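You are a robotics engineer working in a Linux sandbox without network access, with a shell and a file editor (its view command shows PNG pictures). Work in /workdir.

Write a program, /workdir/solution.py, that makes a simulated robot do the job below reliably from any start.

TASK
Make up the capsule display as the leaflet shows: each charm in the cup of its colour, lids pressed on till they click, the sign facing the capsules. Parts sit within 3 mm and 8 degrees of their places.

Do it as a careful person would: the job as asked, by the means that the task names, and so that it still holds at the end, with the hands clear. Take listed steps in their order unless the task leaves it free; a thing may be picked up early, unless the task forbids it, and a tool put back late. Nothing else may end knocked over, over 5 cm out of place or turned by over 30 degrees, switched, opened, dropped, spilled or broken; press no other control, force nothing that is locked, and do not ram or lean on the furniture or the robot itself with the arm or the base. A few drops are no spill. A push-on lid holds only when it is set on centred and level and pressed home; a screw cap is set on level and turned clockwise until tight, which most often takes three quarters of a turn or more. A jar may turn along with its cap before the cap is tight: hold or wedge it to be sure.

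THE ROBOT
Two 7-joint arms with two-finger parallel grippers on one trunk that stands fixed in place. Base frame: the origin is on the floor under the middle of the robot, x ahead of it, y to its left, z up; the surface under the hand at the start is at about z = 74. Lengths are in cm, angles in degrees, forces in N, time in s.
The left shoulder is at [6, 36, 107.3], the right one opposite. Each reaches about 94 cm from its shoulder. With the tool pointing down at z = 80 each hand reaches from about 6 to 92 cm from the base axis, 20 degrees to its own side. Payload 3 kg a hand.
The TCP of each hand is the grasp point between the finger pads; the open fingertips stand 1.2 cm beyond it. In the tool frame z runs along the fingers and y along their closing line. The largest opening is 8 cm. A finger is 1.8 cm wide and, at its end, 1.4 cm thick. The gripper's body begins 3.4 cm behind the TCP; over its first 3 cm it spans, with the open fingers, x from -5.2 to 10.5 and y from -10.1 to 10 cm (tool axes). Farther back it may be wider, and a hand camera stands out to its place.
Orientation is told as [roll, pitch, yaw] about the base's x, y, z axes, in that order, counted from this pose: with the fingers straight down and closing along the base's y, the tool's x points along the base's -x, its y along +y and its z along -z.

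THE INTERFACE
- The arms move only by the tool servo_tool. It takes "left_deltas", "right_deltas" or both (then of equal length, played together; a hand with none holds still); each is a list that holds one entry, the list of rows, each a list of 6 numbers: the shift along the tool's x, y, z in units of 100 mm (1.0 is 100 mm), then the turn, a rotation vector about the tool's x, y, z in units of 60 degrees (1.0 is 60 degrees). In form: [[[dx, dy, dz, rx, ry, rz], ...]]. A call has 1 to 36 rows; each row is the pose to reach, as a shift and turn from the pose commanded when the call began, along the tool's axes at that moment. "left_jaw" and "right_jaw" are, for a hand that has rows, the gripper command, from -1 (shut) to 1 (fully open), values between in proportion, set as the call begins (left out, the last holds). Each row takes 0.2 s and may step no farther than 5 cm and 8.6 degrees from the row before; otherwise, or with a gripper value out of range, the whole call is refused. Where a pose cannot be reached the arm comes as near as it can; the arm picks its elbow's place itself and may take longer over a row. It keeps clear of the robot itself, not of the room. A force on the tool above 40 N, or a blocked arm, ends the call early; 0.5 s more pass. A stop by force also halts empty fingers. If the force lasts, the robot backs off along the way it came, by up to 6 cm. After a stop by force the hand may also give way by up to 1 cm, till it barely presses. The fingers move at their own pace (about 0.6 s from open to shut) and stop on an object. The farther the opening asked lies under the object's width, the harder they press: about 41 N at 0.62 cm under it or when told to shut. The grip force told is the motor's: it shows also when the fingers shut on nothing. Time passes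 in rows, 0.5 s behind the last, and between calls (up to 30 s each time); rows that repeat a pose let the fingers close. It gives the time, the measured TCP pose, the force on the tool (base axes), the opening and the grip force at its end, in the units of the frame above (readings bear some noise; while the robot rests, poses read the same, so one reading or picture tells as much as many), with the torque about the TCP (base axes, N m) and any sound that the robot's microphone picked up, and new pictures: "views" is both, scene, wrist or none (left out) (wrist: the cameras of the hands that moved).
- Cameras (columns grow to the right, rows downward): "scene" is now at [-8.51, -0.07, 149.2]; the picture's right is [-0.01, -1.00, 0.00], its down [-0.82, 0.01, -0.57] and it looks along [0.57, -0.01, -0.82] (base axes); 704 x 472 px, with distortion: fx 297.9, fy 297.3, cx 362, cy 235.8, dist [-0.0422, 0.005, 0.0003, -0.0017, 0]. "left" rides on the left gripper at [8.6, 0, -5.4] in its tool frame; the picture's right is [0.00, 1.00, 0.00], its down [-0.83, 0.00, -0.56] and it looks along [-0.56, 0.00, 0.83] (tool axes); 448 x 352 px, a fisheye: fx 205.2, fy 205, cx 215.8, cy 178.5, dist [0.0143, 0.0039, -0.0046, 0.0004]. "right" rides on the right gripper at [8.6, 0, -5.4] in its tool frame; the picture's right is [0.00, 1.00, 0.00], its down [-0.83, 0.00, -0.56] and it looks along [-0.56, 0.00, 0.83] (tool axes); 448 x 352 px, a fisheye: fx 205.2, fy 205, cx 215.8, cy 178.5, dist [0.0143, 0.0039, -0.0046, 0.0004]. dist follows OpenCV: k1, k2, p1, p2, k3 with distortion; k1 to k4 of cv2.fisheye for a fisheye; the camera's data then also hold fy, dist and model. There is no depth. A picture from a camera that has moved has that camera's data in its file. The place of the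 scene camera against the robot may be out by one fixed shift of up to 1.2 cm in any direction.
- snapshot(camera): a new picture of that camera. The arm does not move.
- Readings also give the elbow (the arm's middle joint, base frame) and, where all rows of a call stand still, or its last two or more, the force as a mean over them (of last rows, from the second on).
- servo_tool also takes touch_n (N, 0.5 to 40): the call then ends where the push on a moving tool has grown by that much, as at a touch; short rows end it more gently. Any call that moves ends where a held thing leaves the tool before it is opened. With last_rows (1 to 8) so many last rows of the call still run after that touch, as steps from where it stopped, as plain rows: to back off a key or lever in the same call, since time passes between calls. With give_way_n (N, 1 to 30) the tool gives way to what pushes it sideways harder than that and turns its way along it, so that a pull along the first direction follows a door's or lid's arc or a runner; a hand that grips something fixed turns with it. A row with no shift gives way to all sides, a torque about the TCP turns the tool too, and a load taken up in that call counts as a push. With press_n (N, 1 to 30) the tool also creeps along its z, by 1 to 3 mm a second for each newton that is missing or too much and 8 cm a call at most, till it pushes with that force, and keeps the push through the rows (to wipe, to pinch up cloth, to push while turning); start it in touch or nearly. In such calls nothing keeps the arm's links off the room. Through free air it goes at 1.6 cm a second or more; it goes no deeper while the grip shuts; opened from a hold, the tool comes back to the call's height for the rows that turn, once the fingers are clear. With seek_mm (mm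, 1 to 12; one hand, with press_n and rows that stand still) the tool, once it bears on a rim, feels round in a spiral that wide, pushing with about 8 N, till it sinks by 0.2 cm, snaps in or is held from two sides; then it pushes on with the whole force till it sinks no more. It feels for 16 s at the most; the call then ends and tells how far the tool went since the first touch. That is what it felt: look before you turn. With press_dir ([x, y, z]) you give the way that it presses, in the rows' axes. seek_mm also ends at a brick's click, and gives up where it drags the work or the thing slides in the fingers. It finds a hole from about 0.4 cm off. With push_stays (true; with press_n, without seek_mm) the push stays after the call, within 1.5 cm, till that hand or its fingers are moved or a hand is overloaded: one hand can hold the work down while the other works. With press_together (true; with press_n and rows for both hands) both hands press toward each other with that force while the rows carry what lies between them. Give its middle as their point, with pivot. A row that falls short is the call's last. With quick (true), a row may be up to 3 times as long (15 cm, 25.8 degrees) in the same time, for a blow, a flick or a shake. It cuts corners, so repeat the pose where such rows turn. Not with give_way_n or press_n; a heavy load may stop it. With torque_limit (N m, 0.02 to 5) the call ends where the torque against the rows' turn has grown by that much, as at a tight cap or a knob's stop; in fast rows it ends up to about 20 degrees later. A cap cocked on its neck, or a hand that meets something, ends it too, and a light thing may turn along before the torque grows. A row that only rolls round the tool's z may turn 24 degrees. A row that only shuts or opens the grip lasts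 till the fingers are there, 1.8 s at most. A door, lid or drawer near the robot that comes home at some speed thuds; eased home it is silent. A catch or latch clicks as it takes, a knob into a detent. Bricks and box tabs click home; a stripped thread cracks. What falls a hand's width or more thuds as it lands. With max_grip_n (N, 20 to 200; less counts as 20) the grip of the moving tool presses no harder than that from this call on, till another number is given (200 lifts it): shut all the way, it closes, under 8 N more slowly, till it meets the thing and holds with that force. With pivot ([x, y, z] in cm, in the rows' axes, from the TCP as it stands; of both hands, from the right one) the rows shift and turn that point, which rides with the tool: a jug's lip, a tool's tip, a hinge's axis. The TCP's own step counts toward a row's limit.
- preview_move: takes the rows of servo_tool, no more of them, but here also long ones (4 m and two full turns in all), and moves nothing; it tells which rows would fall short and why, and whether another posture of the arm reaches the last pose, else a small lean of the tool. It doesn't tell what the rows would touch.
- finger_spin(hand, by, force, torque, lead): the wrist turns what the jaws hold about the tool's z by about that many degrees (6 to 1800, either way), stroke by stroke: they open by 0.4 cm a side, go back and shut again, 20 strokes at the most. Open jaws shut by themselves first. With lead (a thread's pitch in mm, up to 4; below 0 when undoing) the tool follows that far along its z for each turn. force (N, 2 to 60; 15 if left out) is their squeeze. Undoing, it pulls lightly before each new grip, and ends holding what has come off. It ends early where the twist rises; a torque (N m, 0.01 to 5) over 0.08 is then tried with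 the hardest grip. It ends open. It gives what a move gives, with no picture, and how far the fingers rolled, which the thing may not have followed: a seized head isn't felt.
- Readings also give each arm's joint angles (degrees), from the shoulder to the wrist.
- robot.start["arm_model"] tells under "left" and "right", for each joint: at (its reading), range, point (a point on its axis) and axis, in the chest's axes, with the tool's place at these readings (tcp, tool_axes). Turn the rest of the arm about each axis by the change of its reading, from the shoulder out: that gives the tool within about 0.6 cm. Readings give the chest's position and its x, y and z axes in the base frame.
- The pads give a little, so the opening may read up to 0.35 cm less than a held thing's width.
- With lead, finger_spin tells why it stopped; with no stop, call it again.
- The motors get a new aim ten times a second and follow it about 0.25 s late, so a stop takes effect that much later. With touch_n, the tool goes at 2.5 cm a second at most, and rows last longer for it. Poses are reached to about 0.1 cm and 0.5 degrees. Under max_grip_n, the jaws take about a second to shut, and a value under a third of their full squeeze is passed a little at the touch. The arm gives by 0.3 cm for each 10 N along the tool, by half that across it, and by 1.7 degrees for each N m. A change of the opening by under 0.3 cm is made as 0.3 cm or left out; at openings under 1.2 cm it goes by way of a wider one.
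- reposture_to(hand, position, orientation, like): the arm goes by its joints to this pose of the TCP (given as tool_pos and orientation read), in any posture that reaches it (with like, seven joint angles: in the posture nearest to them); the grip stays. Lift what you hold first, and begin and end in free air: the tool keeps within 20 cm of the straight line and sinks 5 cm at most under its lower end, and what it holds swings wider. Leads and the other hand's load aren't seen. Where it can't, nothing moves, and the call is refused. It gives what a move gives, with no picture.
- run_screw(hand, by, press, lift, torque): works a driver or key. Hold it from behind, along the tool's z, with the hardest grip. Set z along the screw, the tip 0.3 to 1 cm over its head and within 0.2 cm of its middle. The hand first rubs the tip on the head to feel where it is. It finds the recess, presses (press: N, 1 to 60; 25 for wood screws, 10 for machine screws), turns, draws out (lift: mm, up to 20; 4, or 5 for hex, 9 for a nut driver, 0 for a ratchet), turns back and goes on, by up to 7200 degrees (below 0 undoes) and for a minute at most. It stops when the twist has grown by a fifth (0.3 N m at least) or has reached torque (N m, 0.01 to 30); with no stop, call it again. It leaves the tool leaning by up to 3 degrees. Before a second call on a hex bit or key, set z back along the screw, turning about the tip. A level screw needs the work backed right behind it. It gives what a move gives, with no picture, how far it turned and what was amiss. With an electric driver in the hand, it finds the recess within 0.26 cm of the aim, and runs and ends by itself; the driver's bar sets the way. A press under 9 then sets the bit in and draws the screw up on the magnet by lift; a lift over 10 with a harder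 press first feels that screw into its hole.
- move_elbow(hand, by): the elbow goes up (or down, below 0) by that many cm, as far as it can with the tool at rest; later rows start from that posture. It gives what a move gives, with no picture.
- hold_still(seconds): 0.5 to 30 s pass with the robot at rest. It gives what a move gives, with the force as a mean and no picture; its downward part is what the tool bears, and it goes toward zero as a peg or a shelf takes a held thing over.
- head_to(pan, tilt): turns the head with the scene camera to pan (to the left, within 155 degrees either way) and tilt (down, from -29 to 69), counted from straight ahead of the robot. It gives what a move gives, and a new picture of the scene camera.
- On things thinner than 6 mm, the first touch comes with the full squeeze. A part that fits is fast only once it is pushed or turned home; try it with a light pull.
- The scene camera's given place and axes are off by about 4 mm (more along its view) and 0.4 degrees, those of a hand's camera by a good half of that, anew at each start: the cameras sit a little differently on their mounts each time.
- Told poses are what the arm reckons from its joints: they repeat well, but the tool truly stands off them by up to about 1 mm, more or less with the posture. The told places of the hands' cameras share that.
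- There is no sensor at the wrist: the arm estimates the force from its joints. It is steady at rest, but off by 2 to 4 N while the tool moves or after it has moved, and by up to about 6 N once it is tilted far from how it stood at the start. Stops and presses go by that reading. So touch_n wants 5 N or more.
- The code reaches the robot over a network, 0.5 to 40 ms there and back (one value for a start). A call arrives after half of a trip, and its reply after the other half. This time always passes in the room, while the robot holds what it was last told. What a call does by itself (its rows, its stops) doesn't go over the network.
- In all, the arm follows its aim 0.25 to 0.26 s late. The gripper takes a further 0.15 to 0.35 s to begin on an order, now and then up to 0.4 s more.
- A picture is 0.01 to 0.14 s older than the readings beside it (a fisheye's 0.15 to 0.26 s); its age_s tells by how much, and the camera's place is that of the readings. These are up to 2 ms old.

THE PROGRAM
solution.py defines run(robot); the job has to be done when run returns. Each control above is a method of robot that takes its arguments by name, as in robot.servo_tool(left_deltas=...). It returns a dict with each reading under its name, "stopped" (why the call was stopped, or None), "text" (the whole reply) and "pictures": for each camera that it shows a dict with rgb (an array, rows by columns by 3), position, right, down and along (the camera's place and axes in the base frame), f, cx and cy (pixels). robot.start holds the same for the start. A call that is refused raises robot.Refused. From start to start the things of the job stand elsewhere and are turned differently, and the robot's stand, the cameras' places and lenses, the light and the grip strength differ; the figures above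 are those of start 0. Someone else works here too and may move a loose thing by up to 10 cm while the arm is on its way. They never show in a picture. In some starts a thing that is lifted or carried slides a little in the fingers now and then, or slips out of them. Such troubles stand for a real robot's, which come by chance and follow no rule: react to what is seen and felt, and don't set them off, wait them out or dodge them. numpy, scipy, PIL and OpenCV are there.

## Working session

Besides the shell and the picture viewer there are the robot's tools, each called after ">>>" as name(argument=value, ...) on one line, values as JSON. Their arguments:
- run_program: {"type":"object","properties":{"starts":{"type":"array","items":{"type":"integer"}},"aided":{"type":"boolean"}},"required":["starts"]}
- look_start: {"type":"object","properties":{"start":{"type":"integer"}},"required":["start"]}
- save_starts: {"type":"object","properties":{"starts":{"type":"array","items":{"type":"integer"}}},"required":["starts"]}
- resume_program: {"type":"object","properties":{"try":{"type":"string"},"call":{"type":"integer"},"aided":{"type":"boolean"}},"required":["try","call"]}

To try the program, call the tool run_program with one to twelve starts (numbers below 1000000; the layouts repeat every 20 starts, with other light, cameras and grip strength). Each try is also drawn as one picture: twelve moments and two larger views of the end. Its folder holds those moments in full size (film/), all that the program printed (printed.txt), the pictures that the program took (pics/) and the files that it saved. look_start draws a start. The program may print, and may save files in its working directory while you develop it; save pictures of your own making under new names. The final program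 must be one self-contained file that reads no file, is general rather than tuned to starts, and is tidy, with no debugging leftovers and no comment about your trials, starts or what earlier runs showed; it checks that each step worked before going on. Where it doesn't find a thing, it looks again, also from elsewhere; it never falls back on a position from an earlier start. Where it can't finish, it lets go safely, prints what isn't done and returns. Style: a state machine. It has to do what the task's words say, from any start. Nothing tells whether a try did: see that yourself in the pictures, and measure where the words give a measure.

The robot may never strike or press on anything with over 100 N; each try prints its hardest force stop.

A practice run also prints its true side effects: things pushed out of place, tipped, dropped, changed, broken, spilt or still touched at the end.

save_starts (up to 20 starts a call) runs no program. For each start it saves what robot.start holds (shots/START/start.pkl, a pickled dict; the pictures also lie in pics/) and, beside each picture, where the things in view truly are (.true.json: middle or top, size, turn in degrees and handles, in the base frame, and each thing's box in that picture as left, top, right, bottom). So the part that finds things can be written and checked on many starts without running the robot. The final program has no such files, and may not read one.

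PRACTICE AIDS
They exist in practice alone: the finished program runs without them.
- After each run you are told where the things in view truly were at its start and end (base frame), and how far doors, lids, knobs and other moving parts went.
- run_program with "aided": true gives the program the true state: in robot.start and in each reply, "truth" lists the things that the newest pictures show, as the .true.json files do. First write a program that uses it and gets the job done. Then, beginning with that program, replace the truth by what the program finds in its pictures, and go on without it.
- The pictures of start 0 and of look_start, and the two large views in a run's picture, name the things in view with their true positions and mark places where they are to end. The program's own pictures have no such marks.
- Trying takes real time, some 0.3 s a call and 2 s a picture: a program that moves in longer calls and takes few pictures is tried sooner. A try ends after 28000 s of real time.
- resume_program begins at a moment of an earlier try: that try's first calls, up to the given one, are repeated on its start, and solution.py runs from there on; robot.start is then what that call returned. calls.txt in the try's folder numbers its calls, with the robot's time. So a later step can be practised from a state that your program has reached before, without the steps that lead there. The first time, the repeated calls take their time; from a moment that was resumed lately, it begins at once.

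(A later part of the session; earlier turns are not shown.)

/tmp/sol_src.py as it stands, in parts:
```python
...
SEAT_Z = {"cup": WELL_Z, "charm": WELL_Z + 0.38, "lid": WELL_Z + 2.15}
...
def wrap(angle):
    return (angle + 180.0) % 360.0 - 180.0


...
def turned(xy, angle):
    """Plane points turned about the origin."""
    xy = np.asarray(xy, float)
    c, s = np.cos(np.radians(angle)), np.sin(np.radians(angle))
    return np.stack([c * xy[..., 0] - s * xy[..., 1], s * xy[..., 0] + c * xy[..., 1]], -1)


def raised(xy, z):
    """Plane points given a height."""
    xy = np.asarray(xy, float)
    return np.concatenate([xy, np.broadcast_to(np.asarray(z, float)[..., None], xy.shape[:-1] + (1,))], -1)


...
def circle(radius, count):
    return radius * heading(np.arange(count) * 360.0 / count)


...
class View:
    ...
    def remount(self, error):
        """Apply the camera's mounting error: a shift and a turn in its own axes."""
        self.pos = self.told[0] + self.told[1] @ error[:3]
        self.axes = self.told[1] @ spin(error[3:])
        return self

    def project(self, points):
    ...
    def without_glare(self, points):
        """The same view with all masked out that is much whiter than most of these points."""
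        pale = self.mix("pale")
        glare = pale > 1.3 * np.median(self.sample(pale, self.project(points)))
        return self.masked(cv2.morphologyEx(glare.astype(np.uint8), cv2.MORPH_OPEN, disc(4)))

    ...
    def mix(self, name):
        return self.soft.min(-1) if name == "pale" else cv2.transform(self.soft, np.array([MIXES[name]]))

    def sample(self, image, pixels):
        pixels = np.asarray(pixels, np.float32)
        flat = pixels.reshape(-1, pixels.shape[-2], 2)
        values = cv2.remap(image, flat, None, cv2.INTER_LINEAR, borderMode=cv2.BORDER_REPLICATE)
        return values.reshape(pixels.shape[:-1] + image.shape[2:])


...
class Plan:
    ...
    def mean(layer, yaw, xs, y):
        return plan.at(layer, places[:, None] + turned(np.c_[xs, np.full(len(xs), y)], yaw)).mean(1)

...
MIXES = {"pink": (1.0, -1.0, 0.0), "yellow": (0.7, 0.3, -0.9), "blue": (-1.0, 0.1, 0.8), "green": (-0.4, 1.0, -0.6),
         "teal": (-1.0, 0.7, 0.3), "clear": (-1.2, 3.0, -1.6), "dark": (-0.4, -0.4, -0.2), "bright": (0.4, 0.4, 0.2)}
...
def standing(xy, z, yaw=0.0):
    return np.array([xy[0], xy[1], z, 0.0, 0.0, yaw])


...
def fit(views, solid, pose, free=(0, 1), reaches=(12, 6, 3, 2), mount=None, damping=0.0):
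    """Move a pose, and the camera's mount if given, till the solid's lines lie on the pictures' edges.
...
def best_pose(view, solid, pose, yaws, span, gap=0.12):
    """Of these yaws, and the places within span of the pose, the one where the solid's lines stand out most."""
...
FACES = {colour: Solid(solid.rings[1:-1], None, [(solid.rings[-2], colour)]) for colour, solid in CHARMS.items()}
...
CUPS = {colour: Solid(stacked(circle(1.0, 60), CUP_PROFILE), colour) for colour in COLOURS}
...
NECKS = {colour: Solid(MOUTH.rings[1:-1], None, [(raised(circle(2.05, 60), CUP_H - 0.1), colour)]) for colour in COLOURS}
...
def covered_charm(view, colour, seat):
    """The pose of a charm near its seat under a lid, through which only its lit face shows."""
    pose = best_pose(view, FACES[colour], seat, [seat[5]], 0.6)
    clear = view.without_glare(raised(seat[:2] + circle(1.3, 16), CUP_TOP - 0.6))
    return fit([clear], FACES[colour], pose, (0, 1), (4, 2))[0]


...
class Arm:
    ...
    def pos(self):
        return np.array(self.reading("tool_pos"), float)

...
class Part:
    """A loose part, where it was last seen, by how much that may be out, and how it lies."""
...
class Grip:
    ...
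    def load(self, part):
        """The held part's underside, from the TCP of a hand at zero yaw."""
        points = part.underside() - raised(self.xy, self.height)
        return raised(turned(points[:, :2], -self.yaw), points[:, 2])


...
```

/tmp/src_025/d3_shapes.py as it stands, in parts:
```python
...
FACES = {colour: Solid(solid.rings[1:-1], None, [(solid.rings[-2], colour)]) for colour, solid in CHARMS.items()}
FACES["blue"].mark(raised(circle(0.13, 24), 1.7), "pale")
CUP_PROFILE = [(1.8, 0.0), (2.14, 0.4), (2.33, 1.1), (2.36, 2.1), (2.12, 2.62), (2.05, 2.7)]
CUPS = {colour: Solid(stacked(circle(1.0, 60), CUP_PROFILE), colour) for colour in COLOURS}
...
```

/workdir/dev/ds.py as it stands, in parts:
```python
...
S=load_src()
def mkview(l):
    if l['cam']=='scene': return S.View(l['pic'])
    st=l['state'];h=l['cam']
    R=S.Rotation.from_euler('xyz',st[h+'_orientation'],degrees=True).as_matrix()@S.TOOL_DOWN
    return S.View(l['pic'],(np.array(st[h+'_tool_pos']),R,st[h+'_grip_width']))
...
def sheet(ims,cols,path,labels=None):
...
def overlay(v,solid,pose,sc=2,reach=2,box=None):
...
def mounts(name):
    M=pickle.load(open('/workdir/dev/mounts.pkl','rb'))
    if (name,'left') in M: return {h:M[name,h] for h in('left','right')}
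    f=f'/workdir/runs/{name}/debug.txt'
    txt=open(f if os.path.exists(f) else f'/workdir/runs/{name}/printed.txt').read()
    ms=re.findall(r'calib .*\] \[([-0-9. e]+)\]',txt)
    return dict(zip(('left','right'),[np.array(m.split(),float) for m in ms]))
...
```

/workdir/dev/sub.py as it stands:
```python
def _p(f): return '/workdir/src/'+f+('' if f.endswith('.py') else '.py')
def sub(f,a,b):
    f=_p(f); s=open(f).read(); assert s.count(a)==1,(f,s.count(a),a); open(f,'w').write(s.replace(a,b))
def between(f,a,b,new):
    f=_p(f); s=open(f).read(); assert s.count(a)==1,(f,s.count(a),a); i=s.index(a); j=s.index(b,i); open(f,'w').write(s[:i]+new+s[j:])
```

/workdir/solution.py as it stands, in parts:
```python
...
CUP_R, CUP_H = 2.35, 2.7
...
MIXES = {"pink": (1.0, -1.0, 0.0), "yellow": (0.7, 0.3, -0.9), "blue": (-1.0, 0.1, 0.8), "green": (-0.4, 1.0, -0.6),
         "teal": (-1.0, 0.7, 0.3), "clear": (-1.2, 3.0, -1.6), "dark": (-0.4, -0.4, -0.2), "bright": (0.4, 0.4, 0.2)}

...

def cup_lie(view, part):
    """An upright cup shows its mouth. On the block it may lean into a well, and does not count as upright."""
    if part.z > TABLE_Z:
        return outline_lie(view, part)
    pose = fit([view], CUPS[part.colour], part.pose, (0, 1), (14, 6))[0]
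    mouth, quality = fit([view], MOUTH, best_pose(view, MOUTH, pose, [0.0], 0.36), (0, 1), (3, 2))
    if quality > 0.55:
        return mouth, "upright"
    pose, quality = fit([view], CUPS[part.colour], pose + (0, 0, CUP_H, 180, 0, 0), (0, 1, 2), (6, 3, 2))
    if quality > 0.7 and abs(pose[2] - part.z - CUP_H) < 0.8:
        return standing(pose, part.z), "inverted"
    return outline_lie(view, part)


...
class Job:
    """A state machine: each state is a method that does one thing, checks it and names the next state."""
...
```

```bash
cd /workdir/dev; cat > t_cov.py <<'EOF'
from ds import *
np.set_printoptions(precision=2,suppress=True,linewidth=200)
S.DBG=lambda *a:None
D=pickle.load(open('cov.pkl','rb')); OFF=dict(pink=-0.09,yellow=0.12,blue=0,green=0.05); R={}
for n,c,l,m,t,cup,b in D:
    v=mkview(l).remount(m)
    cp=S.fit([v],S.NECKS[c],S.standing(cup['centre'],S.WELL_Z),(0,1),(5,3,2))[0]
    seat=S.standing(cp,S.SEAT_Z['charm'],b['yaw'])
    p=S.covered_charm(v,c,seat)
    true=np.array(t['centre'][:2])-S.turned((0,OFF[c]),t['yaw'])-cup['centre'][:2]
    e=S.turned(p[:2]-cp[:2]-true,-b['yaw'])
    R.setdefault(c,[]).append((*e,S.wrap(p[5]-t['yaw']),S.wrap(t['yaw']-b['yaw'])))
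    if np.linalg.norm(e)>0.17 or abs(R[c][-1][2])>4: print(n,c,np.array(R[c][-1]))
for c,r in R.items(): r=np.array(r); print(c,len(r),'mean',r.mean(0),'std',r.std(0),'max',np.abs(r).max(0))
EOF
python t_cov.py
cat > t_cup.py <<'EOF'
from ds import *
np.set_printoptions(precision=2,suppress=True,linewidth=200)
U=pickle.load(open('cups.pkl','rb')); Q=[]
for n,c,l,m,t in U:
    v=mkview(l).remount(m); part=S.Part('cup',c,np.array(t['centre'][:2])+0.2)
    pose=S.fit([v],S.CUPS[c],part.pose,(0,1),(14,6))[0]
    mouth,q=S.fit([v],S.MOUTH,S.best_pose(v,S.MOUTH,pose,[0.0],0.36),(0,1),(3,2))
    Q.append((q,t['tilt']))
    if q<0.7 or t['tilt']>5: print(n,c,'tilt',t['tilt'],round(q,2),mouth[:2]-t['centre'][:2],round(v.pos[2],1))
print(np.percentile([q for q,t in Q if t<5],[0,5,25,50]))
EOF
python t_cup.py
```

```text
030_start101:85 blue [-0.26 -0.01  0.    0.  ]
030_start105:92 blue [0.32 0.23 0.   0.  ]
030_start109:85 blue [ 0.22 -0.04  0.    0.  ]
030_start116:95 blue [ 0.01 -0.01 -6.    6.  ]
030_start116:96 blue [ 0.03 -0.   -7.    7.  ]
blue 48 mean [ 0.01  0.    0.38 -0.38] std [0.08 0.05 1.82 1.82] max [0.32 0.23 7.   7.  ]
pink 44 mean [-0.01  0.01  0.25 -0.25] std [0.04 0.04 0.74 0.74] max [0.09 0.1  2.   2.  ]
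yellow 45 mean [ 0.01  0.02  0.16 -0.16] std [0.05 0.06 0.7  0.7 ] max [0.15 0.14 2.   2.  ]
green 46 mean [-0.03  0.01  0.43 -0.43] std [0.06 0.04 1.41 1.41] max [0.14 0.1  3.   3.  ]
025_start11:22 yellow tilt 0 0.23 [0.33 0.18] 84.6
025_start19:9 pink tilt 0 0.68 [0.08 0.03] 93.6
030_start103:32 green tilt 0 0.47 [-0.19 -0.1 ] 86.1
030_start103:33 green tilt 0 0.6 [-0.2  -0.11] 91.5
030_start103:34 green tilt 0 0.55 [-0.17 -0.1 ] 86.4
030_start103:35 green tilt 0 0.67 [-0.17 -0.11] 91.6
030_start103:36 green tilt 0 0.53 [-0.22 -0.09] 86.4
030_start103:38 green tilt 0 0.52 [-0.18 -0.09] 86.4
030_start103:40 green tilt 0 0.58 [-0.2  -0.07] 86.4
030_start111:17 yellow tilt 0 0.28 [0.31 0.21] 85.0
030_start112:11 pink tilt 0 0.22 [ 0.97 -0.07] 84.8
[0.22 0.7  0.99 1.  ]
```

```bash
cd /workdir/dev; cat > t_v.py <<'EOF'
from ds import *
S.DBG=lambda *a:None
U={u[0]:u for u in pickle.load(open('cups.pkl','rb'))}; D={u[0]:u for u in pickle.load(open('cov.pkl','rb'))}; ims=[]
for n in ('030_start103:32','030_start103:33','025_start19:9'):
    n,c,l,m,t=U[n]; v=mkview(l).remount(m); part=S.Part('cup',c,np.array(t['centre'][:2])+0.2)
    pose=S.fit([v],S.CUPS[c],part.pose,(0,1),(14,6))[0]; print(pose[:2]-t['centre'][:2])
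    mouth,q=S.fit([v],S.MOUTH,S.best_pose(v,S.MOUTH,pose,[0.0],0.36),(0,1),(3,2))
    ims.append(overlay(v,S.MOUTH,mouth,3,2,60))
for n in ('030_start101:85','030_start105:92','030_start109:85'):
    n,c,l,m,t,cup,b=D[n]; v=mkview(l).remount(m)
    p=S.covered_charm(v,c,S.standing(cup['centre'],S.SEAT_Z['charm'],b['yaw']))
    ims.append(overlay(v,S.FACES[c],p,5,2,36))
sheet(ims,3,'../v/a.png')
EOF
python t_v.py
```

```text
[-0.17817957 -0.06665937]
[-0.19710067 -0.07275722]
[0.04676675 0.05892326]
```

View /workdir/v/a.png

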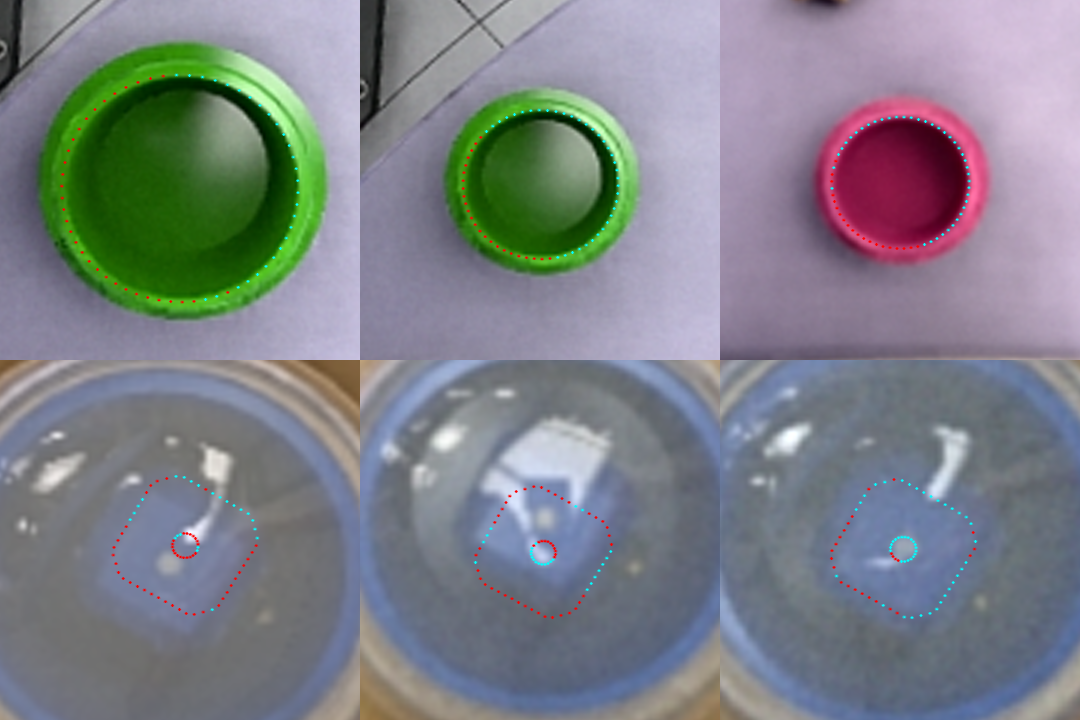

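```bash
cd /workdir/dev; cat > t_cov2.py <<'EOF'
from ds import *
np.set_printoptions(precision=2,suppress=True,linewidth=200)
S.DBG=lambda *a:None
D=pickle.load(open('cov.pkl','rb')); OFF=dict(pink=-0.09,yellow=0.12,blue=0,green=0.05)
V=[]
for n,c,l,m,t,cup,b in D:
    v=mkview(l).remount(m); cp=S.fit([v],S.NECKS[c],S.standing(cup['centre'],S.WELL_Z),(0,1),(5,3,2))[0]; V.append((v,cp))
def trial(label,mix,yaw,only=None):
    R={}
    S.MIXES['pip']=mix; F=S.FACES['blue']; F.marks[1]=F.marks[1][:2]+('pip',)
    for (n,c,l,m,t,cup,b),(v,cp) in zip(D,V):
        if only and c!=only: continue
        seat=S.standing(cp,S.SEAT_Z['charm'],b['yaw'])
        pose=S.best_pose(v,S.FACES[c],seat,seat[5]+np.array(yaw),0.6)
        clear=v.without_glare(S.raised(seat[:2]+S.circle(1.3,16),S.CUP_TOP-0.6))
        p=S.fit([clear],S.FACES[c],pose,(0,1,5) if len(yaw)>1 else (0,1),(4,2))[0]
        true=np.array(t['centre'][:2])-S.turned((0,OFF[c]),t['yaw'])-cup['centre'][:2]
        e=S.turned(p[:2]-cp[:2]-true,-b['yaw'])
        R.setdefault(c,[]).append((*e,S.wrap(p[5]-t['yaw']),S.wrap(t['yaw']-b['yaw'])))
        if np.linalg.norm(e)>0.17 or abs(R[c][-1][2])>5: print('   ',n,c,np.array(R[c][-1]))
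    for c,r in R.items(): r=np.array(r); print(label,c,len(r),'mean',r.mean(0),'std',r.std(0),'max',np.abs(r).max(0))
trial('a',(1,0,-1.3),[0.],'blue'); trial('b',(1,0,-1.0),[0.],'blue'); trial('c',(1,0,-1.15),[0,-6.,6])
EOF
python t_cov2.py
cat > t_cup2.py <<'EOF'
from ds import *
np.set_printoptions(precision=2,suppress=True,linewidth=200)
out={}
for f in sorted(glob.glob('/workdir/runs/0[123]*/log.pkl')):
    name=f.split('/')[-2]
    try: M=mounts(name)
    except Exception: continue
    for k,l in enumerate(pickle.load(open(f,'rb'))):
        if l['cam']=='scene' or not l['truth'] or l['cam'] not in M or not re.match(r"(locate|approach) \('cup'",l['tag']) or l['pic']['position'][2]<85.5: continue
        c=l['tag'].split("'")[3]
        for t in l['truth']:
            if t['name']=='capsule cup' and t['foot_top_z'][0]<74.1 and np.linalg.norm(np.array(t['centre'][:2])-l['pic']['position'][:2])<3.5:
                v=mkview(l).remount(M[l['cam']])
                pose=S.fit([v],S.CUPS[c],S.standing(t['centre'],74),(0,1),(14,6))[0]
                light=[v.sample(v.mix('bright'),v.project(S.raised(pose[:2]+S.circle(r,36),76.6))) for r in (1.5,1.97)]
                out.setdefault(round(t['tilt']/30)*30,[]).append((round(float(np.mean(light[0]<0.9*light[1])),2),round(float(np.median(light[0]/light[1])),2),f'{name}:{k}'))
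for k,v in out.items(): v.sort(); print(k,len(v),v[:6],v[-4:])
EOF
python t_cup2.py
```

```text
    030_start116:95 blue [ 0.01 -0.01 -6.    6.  ]
    030_start116:96 blue [ 0.    0.01 -7.    7.  ]
a blue 48 mean [ 0.01  0.    0.38 -0.38] std [0.04 0.04 1.82 1.82] max [0.1  0.11 7.   7.  ]
    030_start116:95 blue [ 0.01 -0.01 -6.    6.  ]
    030_start116:96 blue [ 0.01  0.01 -7.    7.  ]
b blue 48 mean [ 0.01  0.    0.38 -0.38] std [0.04 0.04 1.82 1.82] max [0.1  0.11 7.   7.  ]
    025_start14:79 blue [-0.03 -0.04  9.59 -1.  ]
    025_start14:80 blue [-0.04  0.05  6.54 -1.  ]
    025_start15:103 green [-0.09 -0.02 -5.35 -1.  ]
    025_start16:86 blue [-0.06  0.09  6.25  1.  ]
    025_start16:87 blue [0.05 0.01 5.12 1.  ]
    025_start2:81 blue [-0.05 -0.01 11.57  0.  ]
    025_start2:82 blue [ 0.01  0.01 12.11  0.  ]
    025_start4:90 blue [-0.01 -0.01 11.14 -4.  ]
    025_start5:82 blue [0.02 0.01 6.91 0.  ]
    025_start8:82 blue [-0.02 -0.02  5.97 -1.  ]
    025_start8:83 blue [ 0.07 -0.04 -5.65 -1.  ]
    030_start100:93 blue [ 0.07  0.06  8.63 -1.  ]
    030_start101:101 green [-0.06  0.02 -5.29 -1.  ]
    030_start103:98 green [-0.1  -0.04 -5.87  0.  ]
    030_start106:88 blue [ 0.02 -0.08  7.06  0.  ]
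    030_start106:89 blue [-0.03  0.    6.28  0.  ]
    030_start107:87 blue [ 0.03 -0.05 15.24  0.  ]
    030_start107:88 blue [ 0.02  0.03 14.33  0.  ]
    030_start107:95 green [-0.1  -0.01 -6.82  0.  ]
    030_start109:85 blue [ 0.02 -0.    7.22  0.  ]
    030_start109:99 green [0.11 0.03 9.27 3.  ]
    030_start112:82 blue [-0.05 -0.01 -7.92 -3.  ]
    030_start112:83 blue [-0.04  0.09 -5.89 -3.  ]
    030_start119:82 blue [ 0.04 -0.02  6.73 -1.  ]
    030_start119:83 blue [-0.06 -0.01 12.73 -1.  ]
c blue 48 mean [ 0.01  0.    3.03 -0.38] std [0.04 0.04 5.45 1.82] max [ 0.1   0.11 15.24  7.  ]
c pink 44 mean [-0.01  0.01 -0.07 -0.25] std [0.03 0.04 1.03 0.74] max [0.08 0.1  2.71 2.  ]
c yellow 45 mean [ 0.01  0.02  0.13 -0.16] std [0.05 0.06 0.52 0.7 ] max [0.15 0.14 1.36 2.  ]
c green 46 mean [-0.03  0.   -1.01 -0.43] std [0.07 0.04 3.18 1.41] max [0.16 0.1  9.27 3.  ]
0 515 [(0.89, 0.54, '025_start2:21'), (0.94, 0.43, '030_start103:32'), (0.97, 0.49, '025_start17:15'), (1.0, 0.21, '017_start1:19'), (1.0, 0.22, '030_start116:21'), (1.0, 0.23, '017_start1:46')] [(1.0, 0.51, '030_start103:37'), (1.0, 0.51, '030_start111:15'), (1.0, 0.51, '030_start112:15'), (1.0, 0.52, '025_start5:21')]
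180 8 [(0.0, 1.01, '013_start2:56'), (0.0, 1.02, '017_start9:59'), (0.0, 1.07, '015_start13:19'), (0.0, 1.09, '015_start1:22'), (0.0, 1.1, '015_start1:21'), (0.0, 1.11, '013_start2:55')] [(0.0, 1.1, '015_start1:21'), (0.0, 1.11, '013_start2:55'), (0.0, 1.11, '015_start13:18'), (0.0, 1.12, '017_start9:58')]
60 8 [(0.17, 0.97, '017_start9:38'), (0.19, 0.98, '017_start9:37'), (0.28, 0.96, '015_start9:15'), (0.28, 1.04, '015_start9:14'), (0.33, 0.96, '017_start3:71'), (0.36, 0.92, '017_start3:47')] [(0.33, 0.96, '017_start3:71'), (0.36, 0.92, '017_start3:47'), (0.39, 0.93, '017_start3:72'), (0.42, 0.92, '017_start3:46')]
90 6 [(0.0, 1.04, '017_start9:22'), (0.06, 1.03, '017_start9:23'), (0.08, 1.03, '017_start9:19'), (0.08, 1.04, '017_start9:18'), (0.08, 1.13, '017_start9:14'), (0.22, 1.01, '017_start9:15')] [(0.08, 1.03, '017_start9:19'), (0.08, 1.04, '017_start9:18'), (0.08, 1.13, '017_start9:14'), (0.22, 1.01, '017_start9:15')]
120 2 [(0.0, 1.01, '017_start9:54'), (0.11, 0.97, '017_start9:55')] [(0.0, 1.01, '017_start9:54'), (0.11, 0.97, '017_start9:55')]
```

```bash
cd /workdir; cat > dev/ed.py <<'EOF'
from sub import *
sub('d2_fit','''"dark": (-0.4, -0.4, -0.2), "bright": (0.4, 0.4, 0.2)}''','''"dark": (-0.4, -0.4, -0.2), "bright": (0.4, 0.4, 0.2),
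         "pip": (1.0, 0.0, -1.15)}''')
sub('d3_shapes','''1.7), "pale")
CUP_PROFILE''','''1.7), "pip")
CUP_PROFILE''')
sub('d3_shapes' if 'def cup_lie' in open('/workdir/src/d3_shapes.py').read() else 'g_bench','''    if quality > 0.55:
        return mouth, "upright"
''','''    inside, rim = view.sample(view.mix("bright"), view.project([raised(mouth[:2] + circle(r, 36), part.z + CUP_H - 0.1)
                                                                for r in (1.5, 1.97)]))
    if quality > 0.35 and np.mean(inside < 0.9 * rim) > 0.75:
        return mouth, "upright"
''')
EOF
cd dev && python ed.py; cd ..; grep -n "def cup_lie" src/*; cat > dev/final_tail.py <<'EOF'


def run(robot):
    Job(robot).run()
EOF
./build.sh final; python -m pyflakes --version; python -m pylint --version; python -m flake8 --version; awk 'length>125' solution.py | wc -l; awk 'length>120' solution.py | wc -l; cat src/b_geom.py src/e_room.py src/d1_plan.py
```

```text
src/g_bench.py:142:def cup_lie(view, part):
1963 solution.py
5
15


# ---------------------------------------------------------------------------- geometry
def wrap(angle):
    return (angle + 180.0) % 360.0 - 180.0


def unit(vectors):
    return vectors / (np.linalg.norm(vectors, axis=-1, keepdims=True) + 1e-12)


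def heading(angle):
    a = np.radians(angle)
    return np.stack([np.cos(a), np.sin(a)], -1)


def turned(xy, angle):
    """Plane points turned about the origin."""
    xy = np.asarray(xy, float)
    c, s = np.cos(np.radians(angle)), np.sin(np.radians(angle))
    return np.stack([c * xy[..., 0] - s * xy[..., 1], s * xy[..., 0] + c * xy[..., 1]], -1)


def raised(xy, z):
    """Plane points given a height."""
    xy = np.asarray(xy, float)
    return np.concatenate([xy, np.broadcast_to(np.asarray(z, float)[..., None], xy.shape[:-1] + (1,))], -1)


def spin(vector):
    return Rotation.from_rotvec(vector, degrees=True).as_matrix()


def tool_axes(yaw, pitch=0.0):
    """The axes of a hand that points down, turned by yaw and leant about its closing line."""
    return spin([0, 0, yaw]) @ spin([0, pitch, 0]) @ TOOL_DOWN


def circle(radius, count):
    return radius * heading(np.arange(count) * 360.0 / count)


def grid(xs, ys, z):
    return np.array([(x, y, z) for x in xs for y in ys], float)


def disc(radius):
    return cv2.getStructuringElement(cv2.MORPH_ELLIPSE, (2 * round(radius) + 1,) * 2)


# ---------------------------------------------------------------------------- clearance
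@dataclass
class Prism:
    """An upright obstacle: a rectangle with rounded corners; with a rise, a ramp up along its y."""
    xy: np.ndarray
    top: float
    yaw: float = 0.0
    half: tuple = (0.0, 0.0)
    radius: float = 0.0
    rise: float = 0.0

    def distance(self, xy):
        beyond = np.abs(turned(np.asarray(xy) - self.xy, -self.yaw)) - self.half
        return np.linalg.norm(np.maximum(beyond, 0), axis=-1) + np.minimum(beyond.max(-1), 0) - self.radius

    def corners(self, margin):
        half = np.array(self.half) + self.radius + margin
        xy = self.xy + turned(half * [(1, 1), (1, -1), (-1, -1), (-1, 1)], self.yaw)
        return np.vstack([raised(xy, TABLE_Z), raised(xy, self.top_at(xy, margin))])

    def height(self, xy, margin):
        return np.where(self.distance(xy) <= margin, self.top_at(xy, margin), TABLE_Z)

    def top_at(self, xy, margin):
        into = turned(xy - self.xy, -self.yaw)[..., 1] + self.half[1] + margin
        return np.minimum(self.top, TABLE_Z + self.rise * into) if self.rise else self.top


class Relief:
    """The height of the table and of what stands on it, everything widened by a margin."""
    CELL, CORNER, SHAPE = 0.2, np.array([0.0, -90.0]), np.array([600, 900])

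    def __init__(self, prisms, margin):
        self.map = np.full(self.SHAPE, TABLE_Z, np.float32)
        for prism in prisms:
            span = np.hypot(*prism.half) + prism.radius + margin + self.CELL
            (i0, j0), (i1, j1) = self._cell(prism.xy - span), self._cell(prism.xy + span)
            xy = np.moveaxis(np.mgrid[i0:i1, j0:j1], 0, -1) * self.CELL + self.CORNER
            self.map[i0:i1, j0:j1] = np.maximum(self.map[i0:i1, j0:j1], prism.height(xy, margin))

    def _cell(self, xy):
        return np.clip(np.rint((xy - self.CORNER) / self.CELL).astype(int), 0, self.SHAPE - 1)

    def at(self, xy):
        cell = self._cell(np.asarray(xy, float))
        return self.map[cell[..., 0], cell[..., 1]]

    def lowest(self, shape, xy, yaw):
        """The lowest height of the TCP at which a hand of this shape stays clear."""
        return (self.at(spread(shape, xy, yaw)) - shape[:, 2]).max(-1)


def spread(shape, xy, yaw):
    return np.asarray(xy, float)[..., None, :] + turned(shape[:, :2], np.asarray(yaw, float)[..., None])


def hand_shape(width, pitch=0.0):
    """Points on the underside of a hand at zero yaw, from its TCP."""
    half, across = width / 2, (-0.9, 0.0, 0.9)
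    finger = np.vstack([grid(across, half + np.array([0.0, 0.7, 1.4]), TIP), grid(across, [half + 1.8], -0.9),
                        grid(across, [half + 2.2], -1.5), grid((-1.1, 0.0, 1.1), [half + 2.6], -2.0)])
    body = [grid(np.linspace(-2.2, 2.2, n), np.linspace(-10.2, 10.2, 18), z) for n, z in ((5, -3.4), (2, -7.0))]
    plug = [grid((-5.2, -4.1, -3.0), (-1.8, -0.6, 0.6, 1.8), z) for z in (-4.1, -7.0)]
    camera = grid(np.linspace(3.0, 11.0, 8), (-1.8, -0.6, 0.6, 1.8), -4.4)
    wrist = [raised(circle(6.0, 16), z) for z in (-9.5, -15.0, -22.0)]
    return np.vstack([finger, finger * (1, -1, 1), *body, *plug, camera, *wrist]) @ tool_axes(0.0, pitch).T


def room_left(prisms, shape, xy, yaw, z):
    """The level distance, up to ROOM, between a hand and whatever reaches up to it."""
    points, level = spread(shape, xy, yaw), z + shape[:, 2] - 0.25
    room = np.full(points.shape[:-2], ROOM if level.min() > TABLE_Z - 0.15 else -1.0)
    for prism in prisms:
        low = level < prism.top
        if low.any() and prism.distance(xy).min() < 25.0:
            gap = prism.distance(points[..., low, :])
            if prism.rise:
                gap = np.maximum(gap, (level[low] - prism.top_at(points[..., low, :], 0.0)) / prism.rise)
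            room = np.minimum(room, gap.min(-1))
    return room


# ---------------------------------------------------------------------------- finding things
HUES = {"pink": (-25, 70), "yellow": (-97, -45), "blue": (110, 172), "green": (-142, -99), "teal": (178, 212)}


def coloured(tint, colour, strength):
    low, high = HUES[colour]
    hue = np.degrees(np.arctan2(tint[..., 1], tint[..., 0]))
    return ((hue - low) % 360 <= high - low) & (np.linalg.norm(tint, axis=-1) > strength)


class Plan:
    """A picture laid flat on a level plane, so that sizes and places read in centimetres."""
    CELL, SLANT = 0.25, 2.2

    def __init__(self, view, z):
        self.view, self.z = view, z
        span = self.SLANT * (view.pos[2] - z)
        self.corner, far = np.clip([view.pos[:2] - span, view.pos[:2] + span], *WORK_AREA)
        self.shape = tuple(np.maximum((far - self.corner) / self.CELL, 8).astype(int))
        self.xy = np.moveaxis(np.indices(self.shape), 0, -1) * self.CELL + self.corner
        points = raised(self.xy, z)
        pixels = view.project(points)
        self.slant = np.linalg.norm(self.xy - view.pos[:2], axis=-1) / (view.pos[2] - z)
        self.seen = view.shows(points) & (self.slant < self.SLANT)
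        self.tint = view.sample(view.tint, pixels)
        self.light = view.sample(view.rgb, pixels).max(-1).astype(np.float32)
        self.lit = self.seen & (self.light > 35)
        soft = cv2.GaussianBlur(self.tint, (0, 0), 1.0)
        self.greyness = -soft.sum(-1)
        self.table = self.lit & (np.linalg.norm(soft, axis=-1) < 0.065)
        self.white = self.lit & (self.greyness > 0.08) & (np.linalg.norm(soft, axis=-1) < 0.33)

    def having(self, colour, strength):
        return self.lit & coloured(self.tint, colour, strength)

    def layer(self, mix):
        return self.view.sample(self.view.mix(mix), self.view.project(raised(self.xy, self.z)))

    def of_part(self, colour):
        """The cells that have a part's colour. Wood has the hue of yellow, but is paler, or else dark."""
        if colour != "yellow":
            return ndimage.binary_fill_holes(self.having(colour, 0.4))
        wood = self.having(colour, 0.36) & ~self.having(colour, 0.85)
        level = np.median(self.layer(colour)[wood]) if wood.any() else 0.0
        return ndimage.binary_fill_holes(self.having(colour, 0.85) & (self.layer(colour) > 1.1 * level))

    def at(self, layer, xy):
        cell = np.rint((xy - self.corner) / self.CELL).astype(int)
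        cell = np.clip(cell, 0, np.array(self.shape) - 1)
        return layer[cell[..., 0], cell[..., 1]]

    def cast(self, corners):
        """The cells hidden behind the convex solid with these corners."""
        eye, mask = self.view.pos, np.zeros(self.shape, np.uint8)
        xy = eye[:2] + (corners[:, :2] - eye[:2]) * (eye[2] - self.z) / np.maximum(eye[2] - corners[:, 2:], 1.0)
        cv2.fillConvexPoly(mask, cv2.convexHull(np.rint((xy - self.corner) / self.CELL)[:, ::-1].astype(np.int32)), 1)
        return mask > 0

    def blobs(self, mask, least):
        """The connected patches of a mask that cover at least this area."""
        count, labels, stats, _ = cv2.connectedComponentsWithStats(mask.astype(np.uint8))
        return [labels == k for k in range(1, count) if stats[k, cv2.CC_STAT_AREA] * self.CELL ** 2 >= least]

    def area(self, blob):
        return blob.sum() * self.CELL ** 2

    def grown(self, blob, by):
        return cv2.dilate(blob.astype(np.uint8), disc(by / self.CELL)) > 0

    def opened(self, mask, by):
        return cv2.morphologyEx(mask.astype(np.uint8), cv2.MORPH_OPEN, disc(by / self.CELL)) > 0

    def hull(self, blob):
        mask = np.zeros(self.shape, np.uint8)
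        return cv2.fillConvexPoly(mask, cv2.convexHull(np.argwhere(blob)[:, ::-1].astype(np.int32)), 1) > 0

    def on_table(self, blob):
        """The share of a patch's surroundings that is bare table."""
        around = self.grown(blob, 2.0) & ~self.grown(blob, 0.8) & self.seen
        return self.table[around].mean() if around.any() else 0.0

    def whole(self, blob):
        return self.seen[self.grown(blob, 0.3)].all()

    def box(self, blob):
        """The middle, the long and the short side, and the yaw of the rectangle round a patch."""
        middle, sides, yaw = cv2.minAreaRect(self.xy[blob].astype(np.float32))
        return np.array(middle), max(sides), min(sides), yaw if sides[0] >= sides[1] else yaw + 90.0


def spot_block(view):
    """The block's rough place and the line it lies along."""
    plan = Plan(view, BLOCK_Z - 0.6)
    wood = ndimage.binary_fill_holes(plan.having("yellow", 0.36))
    with_capsules = ndimage.binary_fill_holes(~plan.opened(~plan.opened(wood, 0.4), 2.8))
    for mask in (wood, with_capsules):
        for blob in plan.blobs(plan.opened(mask, 4.0), 220):
            middle, length, width, yaw = plan.box(blob)
            if 26.5 < length < 33 and 9.5 < width < 16:
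                return middle, yaw
    return None


def spot_leaflets(view, block_xy):
    """The leaflets behind the block, by the straight lines where their white faces meet the table."""
    plan = Plan(view, TABLE_Z)
    white, table = (cv2.GaussianBlur(m.astype(np.float32), (0, 0), 1.5) for m in (plan.white, plan.table))
    places = block_xy + grid(np.arange(5, 30, 0.4), np.arange(-25, 75, 0.8), 0)[:, :2]
    face, beside, yaws = np.linspace(-20, 20, 15), np.array([-24.0, -22.5, 22.5, 24.0]), np.arange(-106, -73, 2)

    def mean(layer, yaw, xs, y):
        return plan.at(layer, places[:, None] + turned(np.c_[xs, np.full(len(xs), y)], yaw)).mean(1)

    score = np.array([mean(white - table, yaw, face, 0.6) + mean(0.3 * table - white, yaw, face, -0.8)
                      + 0.3 * mean(table, yaw, beside, 0.6) for yaw in yaws])
    leaflets = []
    while score.max() > 0.55:
        k, n = np.unravel_index(score.argmax(), score.shape)
        leaflets.append(Prism(places[n] + turned((0, LEAFLET_DEPTH / 2), yaws[k]), TABLE_Z + LEAFLET_H, yaws[k],
                              (LEAFLET_WIDTH / 2 + 1.0, LEAFLET_DEPTH / 2), rise=LEAFLET_RISE))
        score[:, np.abs(places[:, 1] - places[n, 1]) < LEAFLET_WIDTH] = 0
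    return leaflets


def spot_trays(view):
    """Pale trays of other work that stand on the table."""
    plan, trays = Plan(view, TABLE_Z + 0.9), []
    for blob in plan.blobs(plan.opened(plan.white, 0.5), 100):
        middle, length, width, yaw = plan.box(blob)
        if length < 26 and plan.on_table(ndimage.binary_fill_holes(blob)) > 0.3:
            trays.append(Prism(middle, TABLE_Z + TRAY_H, yaw, (length / 2 + 0.4, width / 2 + 0.4)))
    return trays


def spot_sign(view, fixtures):
    """The sign's rough place and line: the upright card whose outline best covers a teal patch."""
    plan = Plan(view, TABLE_Z + 5.5)
    teal = plan.having("teal", 0.3) & ~covered(plan, [p for p in fixtures if p.rise])
    patches = [b & teal for b in plan.blobs(plan.grown(teal, 0.8), 15)]
    patches = [b for b in patches if plan.area(b) > 5 and plan.on_table(plan.grown(b, 0.8)) > 0.25]
    if not patches:
        return None
    patch = max(patches, key=plan.area)
    if view.tool is not None and not plan.whole(plan.grown(patch, 0.8)):
        return None
    face, best = plan.hull(patch), (0.0, None)
    for yaw in range(-180, 0, 4):
        xy = plan.xy[face].mean(0)
        for _ in range(3):
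            card = plan.cast(raised(xy + turned([(-5, 0), (5, 0)] * 2, yaw), TABLE_Z + np.repeat([1.6, 9.1], 2)))
            xy = xy + 0.9 * (plan.xy[face].mean(0) - plan.xy[card].mean(0)) if card.any() else xy
        overlap = (card & face).sum() / (card | face).sum()
        if overlap > best[0]:
            best = overlap, Part("sign", "teal", xy, yaw)
    return best[1] if best[0] > 0.55 else None


def spot_parts(plan, fixtures):
    """Rough places of the cups, charms and lids that lie on the table apart from the fixtures."""
    parts, free = [], plan.lit & ~covered(plan, fixtures)
    for colour in COLOURS:
        for blob in plan.blobs(plan.having(colour, 0.24) & free, 1.0):
            blob = ndimage.binary_fill_holes(blob)
            size = plan.area(blob) / (1 + 0.65 * plan.slant[blob].mean())
            if 1.0 < size < 34 and plan.box(blob)[2] > 1.0 and plan.on_table(blob) > 0.35 and plan.whole(blob):
                parts.append(Part("cup" if size > 9.5 else "charm", colour, plan.xy[blob].mean(0)))
    return parts + spot_lids(plan, free)


def spot_lids(plan, free):
    """Clear lids show as discs a little greyer and no darker than the table round them."""
    faint = free & (plan.greyness > 0.035) & (np.linalg.norm(plan.tint, axis=-1) < 0.3)
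    cells = cv2.erode(faint.astype(np.uint8), disc(1.1 / plan.CELL)) > 0
    cells &= plan.grown(plan.table, 3.0)
    xy = plan.xy[cells][:, None]
    inside, ring = xy + np.vstack([circle(0.8, 6), circle(1.8, 12)]), xy + circle(3.4, 24)
    around = np.percentile(np.abs(plan.at(plan.greyness, ring)), 55, axis=1) if len(xy) else np.zeros(0)
    within = np.sort(plan.at(plan.greyness, inside), 1)[:, :9].mean(1)
    light = np.median(plan.at(plan.light, inside), 1) / np.median(plan.at(plan.light, ring) + 1, 1)
    score = (within - around) * (around < 0.04) * (light > 0.8) * (light < 1.25) * plan.at(plan.seen, inside).all(1)
    lids = []
    while len(score) and score.max() > 0.038:
        best = xy[score.argmax(), 0]
        near = np.linalg.norm(xy[:, 0] - best, axis=1)
        good = (near < 2.0) & (score > 0.6 * score.max())
        place = xy[good, 0].mean(0)
        if plan.at(plan.table, place + circle(4.2, 24)).mean() > 0.3:
            lids.append(Part("lid", None, place))
        score[near < 4.2] = 0
    return lids


def spot_stray(view, block, contents, kind, colour):
    """A fallen part that has come to lie on the block: a pale or a coloured patch on its top."""
    plan = Plan(view, BLOCK_Z + 1.1)
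    top = plan.cast(raised(block.corners(-0.5)[:4, :2], BLOCK_Z)) & plan.lit
    wood = top & ~covered(plan, contents)
    if plan.area(wood) < 40.0:
        return None
    if kind == "lid":
        paleness = plan.layer("pale") / (plan.light + 1.0)
        patch = top & (paleness > np.median(paleness[wood]) + 0.17) & ~covered(plan, [p for p in contents if p.top > CUP_TOP + 1.0])
    else:
        patch = wood & plan.of_part(colour)
    blobs = plan.blobs(plan.opened(patch, 0.4), 1.5 if kind == "charm" else 6.0)
    if not blobs:
        return None
    return Part(kind, colour, plan.xy[max(blobs, key=plan.area)].mean(0), z=BLOCK_Z + 0.8 * (kind == "lid"), doubt=0.5)


def covered(plan, prisms):
    """The cells of a plan where the picture shows one of these prisms instead."""
    return np.any([plan.cast(p.corners(0.4)) for p in prisms] + [np.zeros(plan.shape, bool)], 0)
python3.13: No module named pyflakes
python3.13: No module named pylint
python3.13: No module named flake8
```

```bash
cd /workdir; cat > dev/lint.py <<'EOF'
import ast,builtins,collections
src=open('/workdir/solution.py').read(); T=ast.parse(src)
loads=collections.Counter([n.id for n in ast.walk(T) if isinstance(n,ast.Name) and isinstance(n.ctx,ast.Load)])
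attrs=collections.Counter([n.attr for n in ast.walk(T) if isinstance(n,ast.Attribute) and isinstance(n.ctx,ast.Load)])
glob=set()
for n in T.body:
    if isinstance(n,(ast.FunctionDef,ast.ClassDef)): glob.add(n.name)
    elif isinstance(n,(ast.Import,ast.ImportFrom)): glob|={(a.asname or a.name) for a in n.names}
    else: glob|={m.id for m in ast.walk(n) if isinstance(m,ast.Name) and isinstance(m.ctx,ast.Store)}
print('unused globals',[g for g in glob if not loads[g]])
for c in T.body:
    if isinstance(c,ast.ClassDef):
        print(c.name,[f.name for f in c.body if isinstance(f,ast.FunctionDef) and not attrs[f.name] and f.name[:2]!='__'],
              {n.attr for n in ast.walk(c) if isinstance(n,ast.Attribute) and isinstance(n.ctx,ast.Store) and not attrs[n.attr]},end='; ')
print()
for f in [f for c in T.body for f in ([c] if isinstance(c,ast.FunctionDef) else c.body if isinstance(c,ast.ClassDef) else []) if isinstance(f,ast.FunctionDef)]:
    st={n.id for n in ast.walk(f) if isinstance(n,ast.Name) and isinstance(n.ctx,ast.Store)}|{a.arg for a in ast.walk(f) if isinstance(a,ast.arg)}|{h.name for h in ast.walk(f) if isinstance(h,ast.ExceptHandler) and h.name}|{g.name for g in ast.walk(f) if isinstance(g,ast.FunctionDef) and g is not f}
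    ld={n.id for n in ast.walk(f) if isinstance(n,ast.Name) and isinstance(n.ctx,ast.Load)}
    un=st-ld-{'_','self'}; und=ld-st-glob-set(dir(builtins))
    if un or und: print(f.name,f.lineno,'unused',un,'undefined',und)
for k,l in enumerate(src.split('\n')):
    if len(l)>120: print('long',k+1,len(l),l.strip()[:70])
EOF
python dev/lint.py
```

```text
unused globals ['CUP_R']
View ['on_level'] set(); Plan [] set(); Solid [] set(); Prism [] set(); Relief [] set(); Setback [] set(); Arm [] set(); Part [] set(); Bench [] set(); Grip [] set(); Stance [] set(); Move [] set(); Job [] set(); 
run 1363 unused {'why'} undefined set()
long 432 132 patch = top & (paleness > np.median(paleness[wood]) + 0.17) & ~covered
long 536 122 offset = steps[peak] + 0.5 * np.clip((after - before) / np.maximum(4 *
long 562 127 return np.r_[np.sign(miss) * np.sqrt(np.log1p(miss ** 2) * found[:, 6]
long 628 121 NECKS = {colour: Solid(MOUTH.rings[1:-1], None, [(raised(circle(2.05, 
long 813 130 other = np.min([np.linalg.norm(np.asarray(xy) * (1, -1) - place, axis=
long 829 124 return MEETING + (0.0, self.sign * back, 0.0), spin([-90.0 * self.sign
long 1245 123 found += [Stance(arm, grip, yaw, room, -grip.penalty - arm.strain(tcp[
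long 1389 131 arm.travel([arm.at_span(arm.pos[:2], CRAMPED - 2.0, CRAMPED)], arm.yaw
long 1508 122 return next((part for part in parts if all(np.linalg.norm(part.xy - xy
long 1568 123 self.fly(pick.grip.tcp(part.pose)[:2], pick.yaw + wrap(part.yaw - plan
long 1590 127 arm.go(raised(tcp[:2], arm.aim[0][2]), tool_axes(self.move.pick.yaw, g
long 1687 124 held = arm.pos + np.vstack([load, raised(load[:, :2], part.height - ar
long 1713 123 """Let the lid go at the cup's rim: it centres itself, where a held on
long 1785 125 arm.follow([pose(-0.25, 0.65, lean) for lean in range(5, -1, -1)] + [p
long 1874 122 arm.follow([(raised(tcp(begin + share * 1.1 * shift, yaw + share * tur
```

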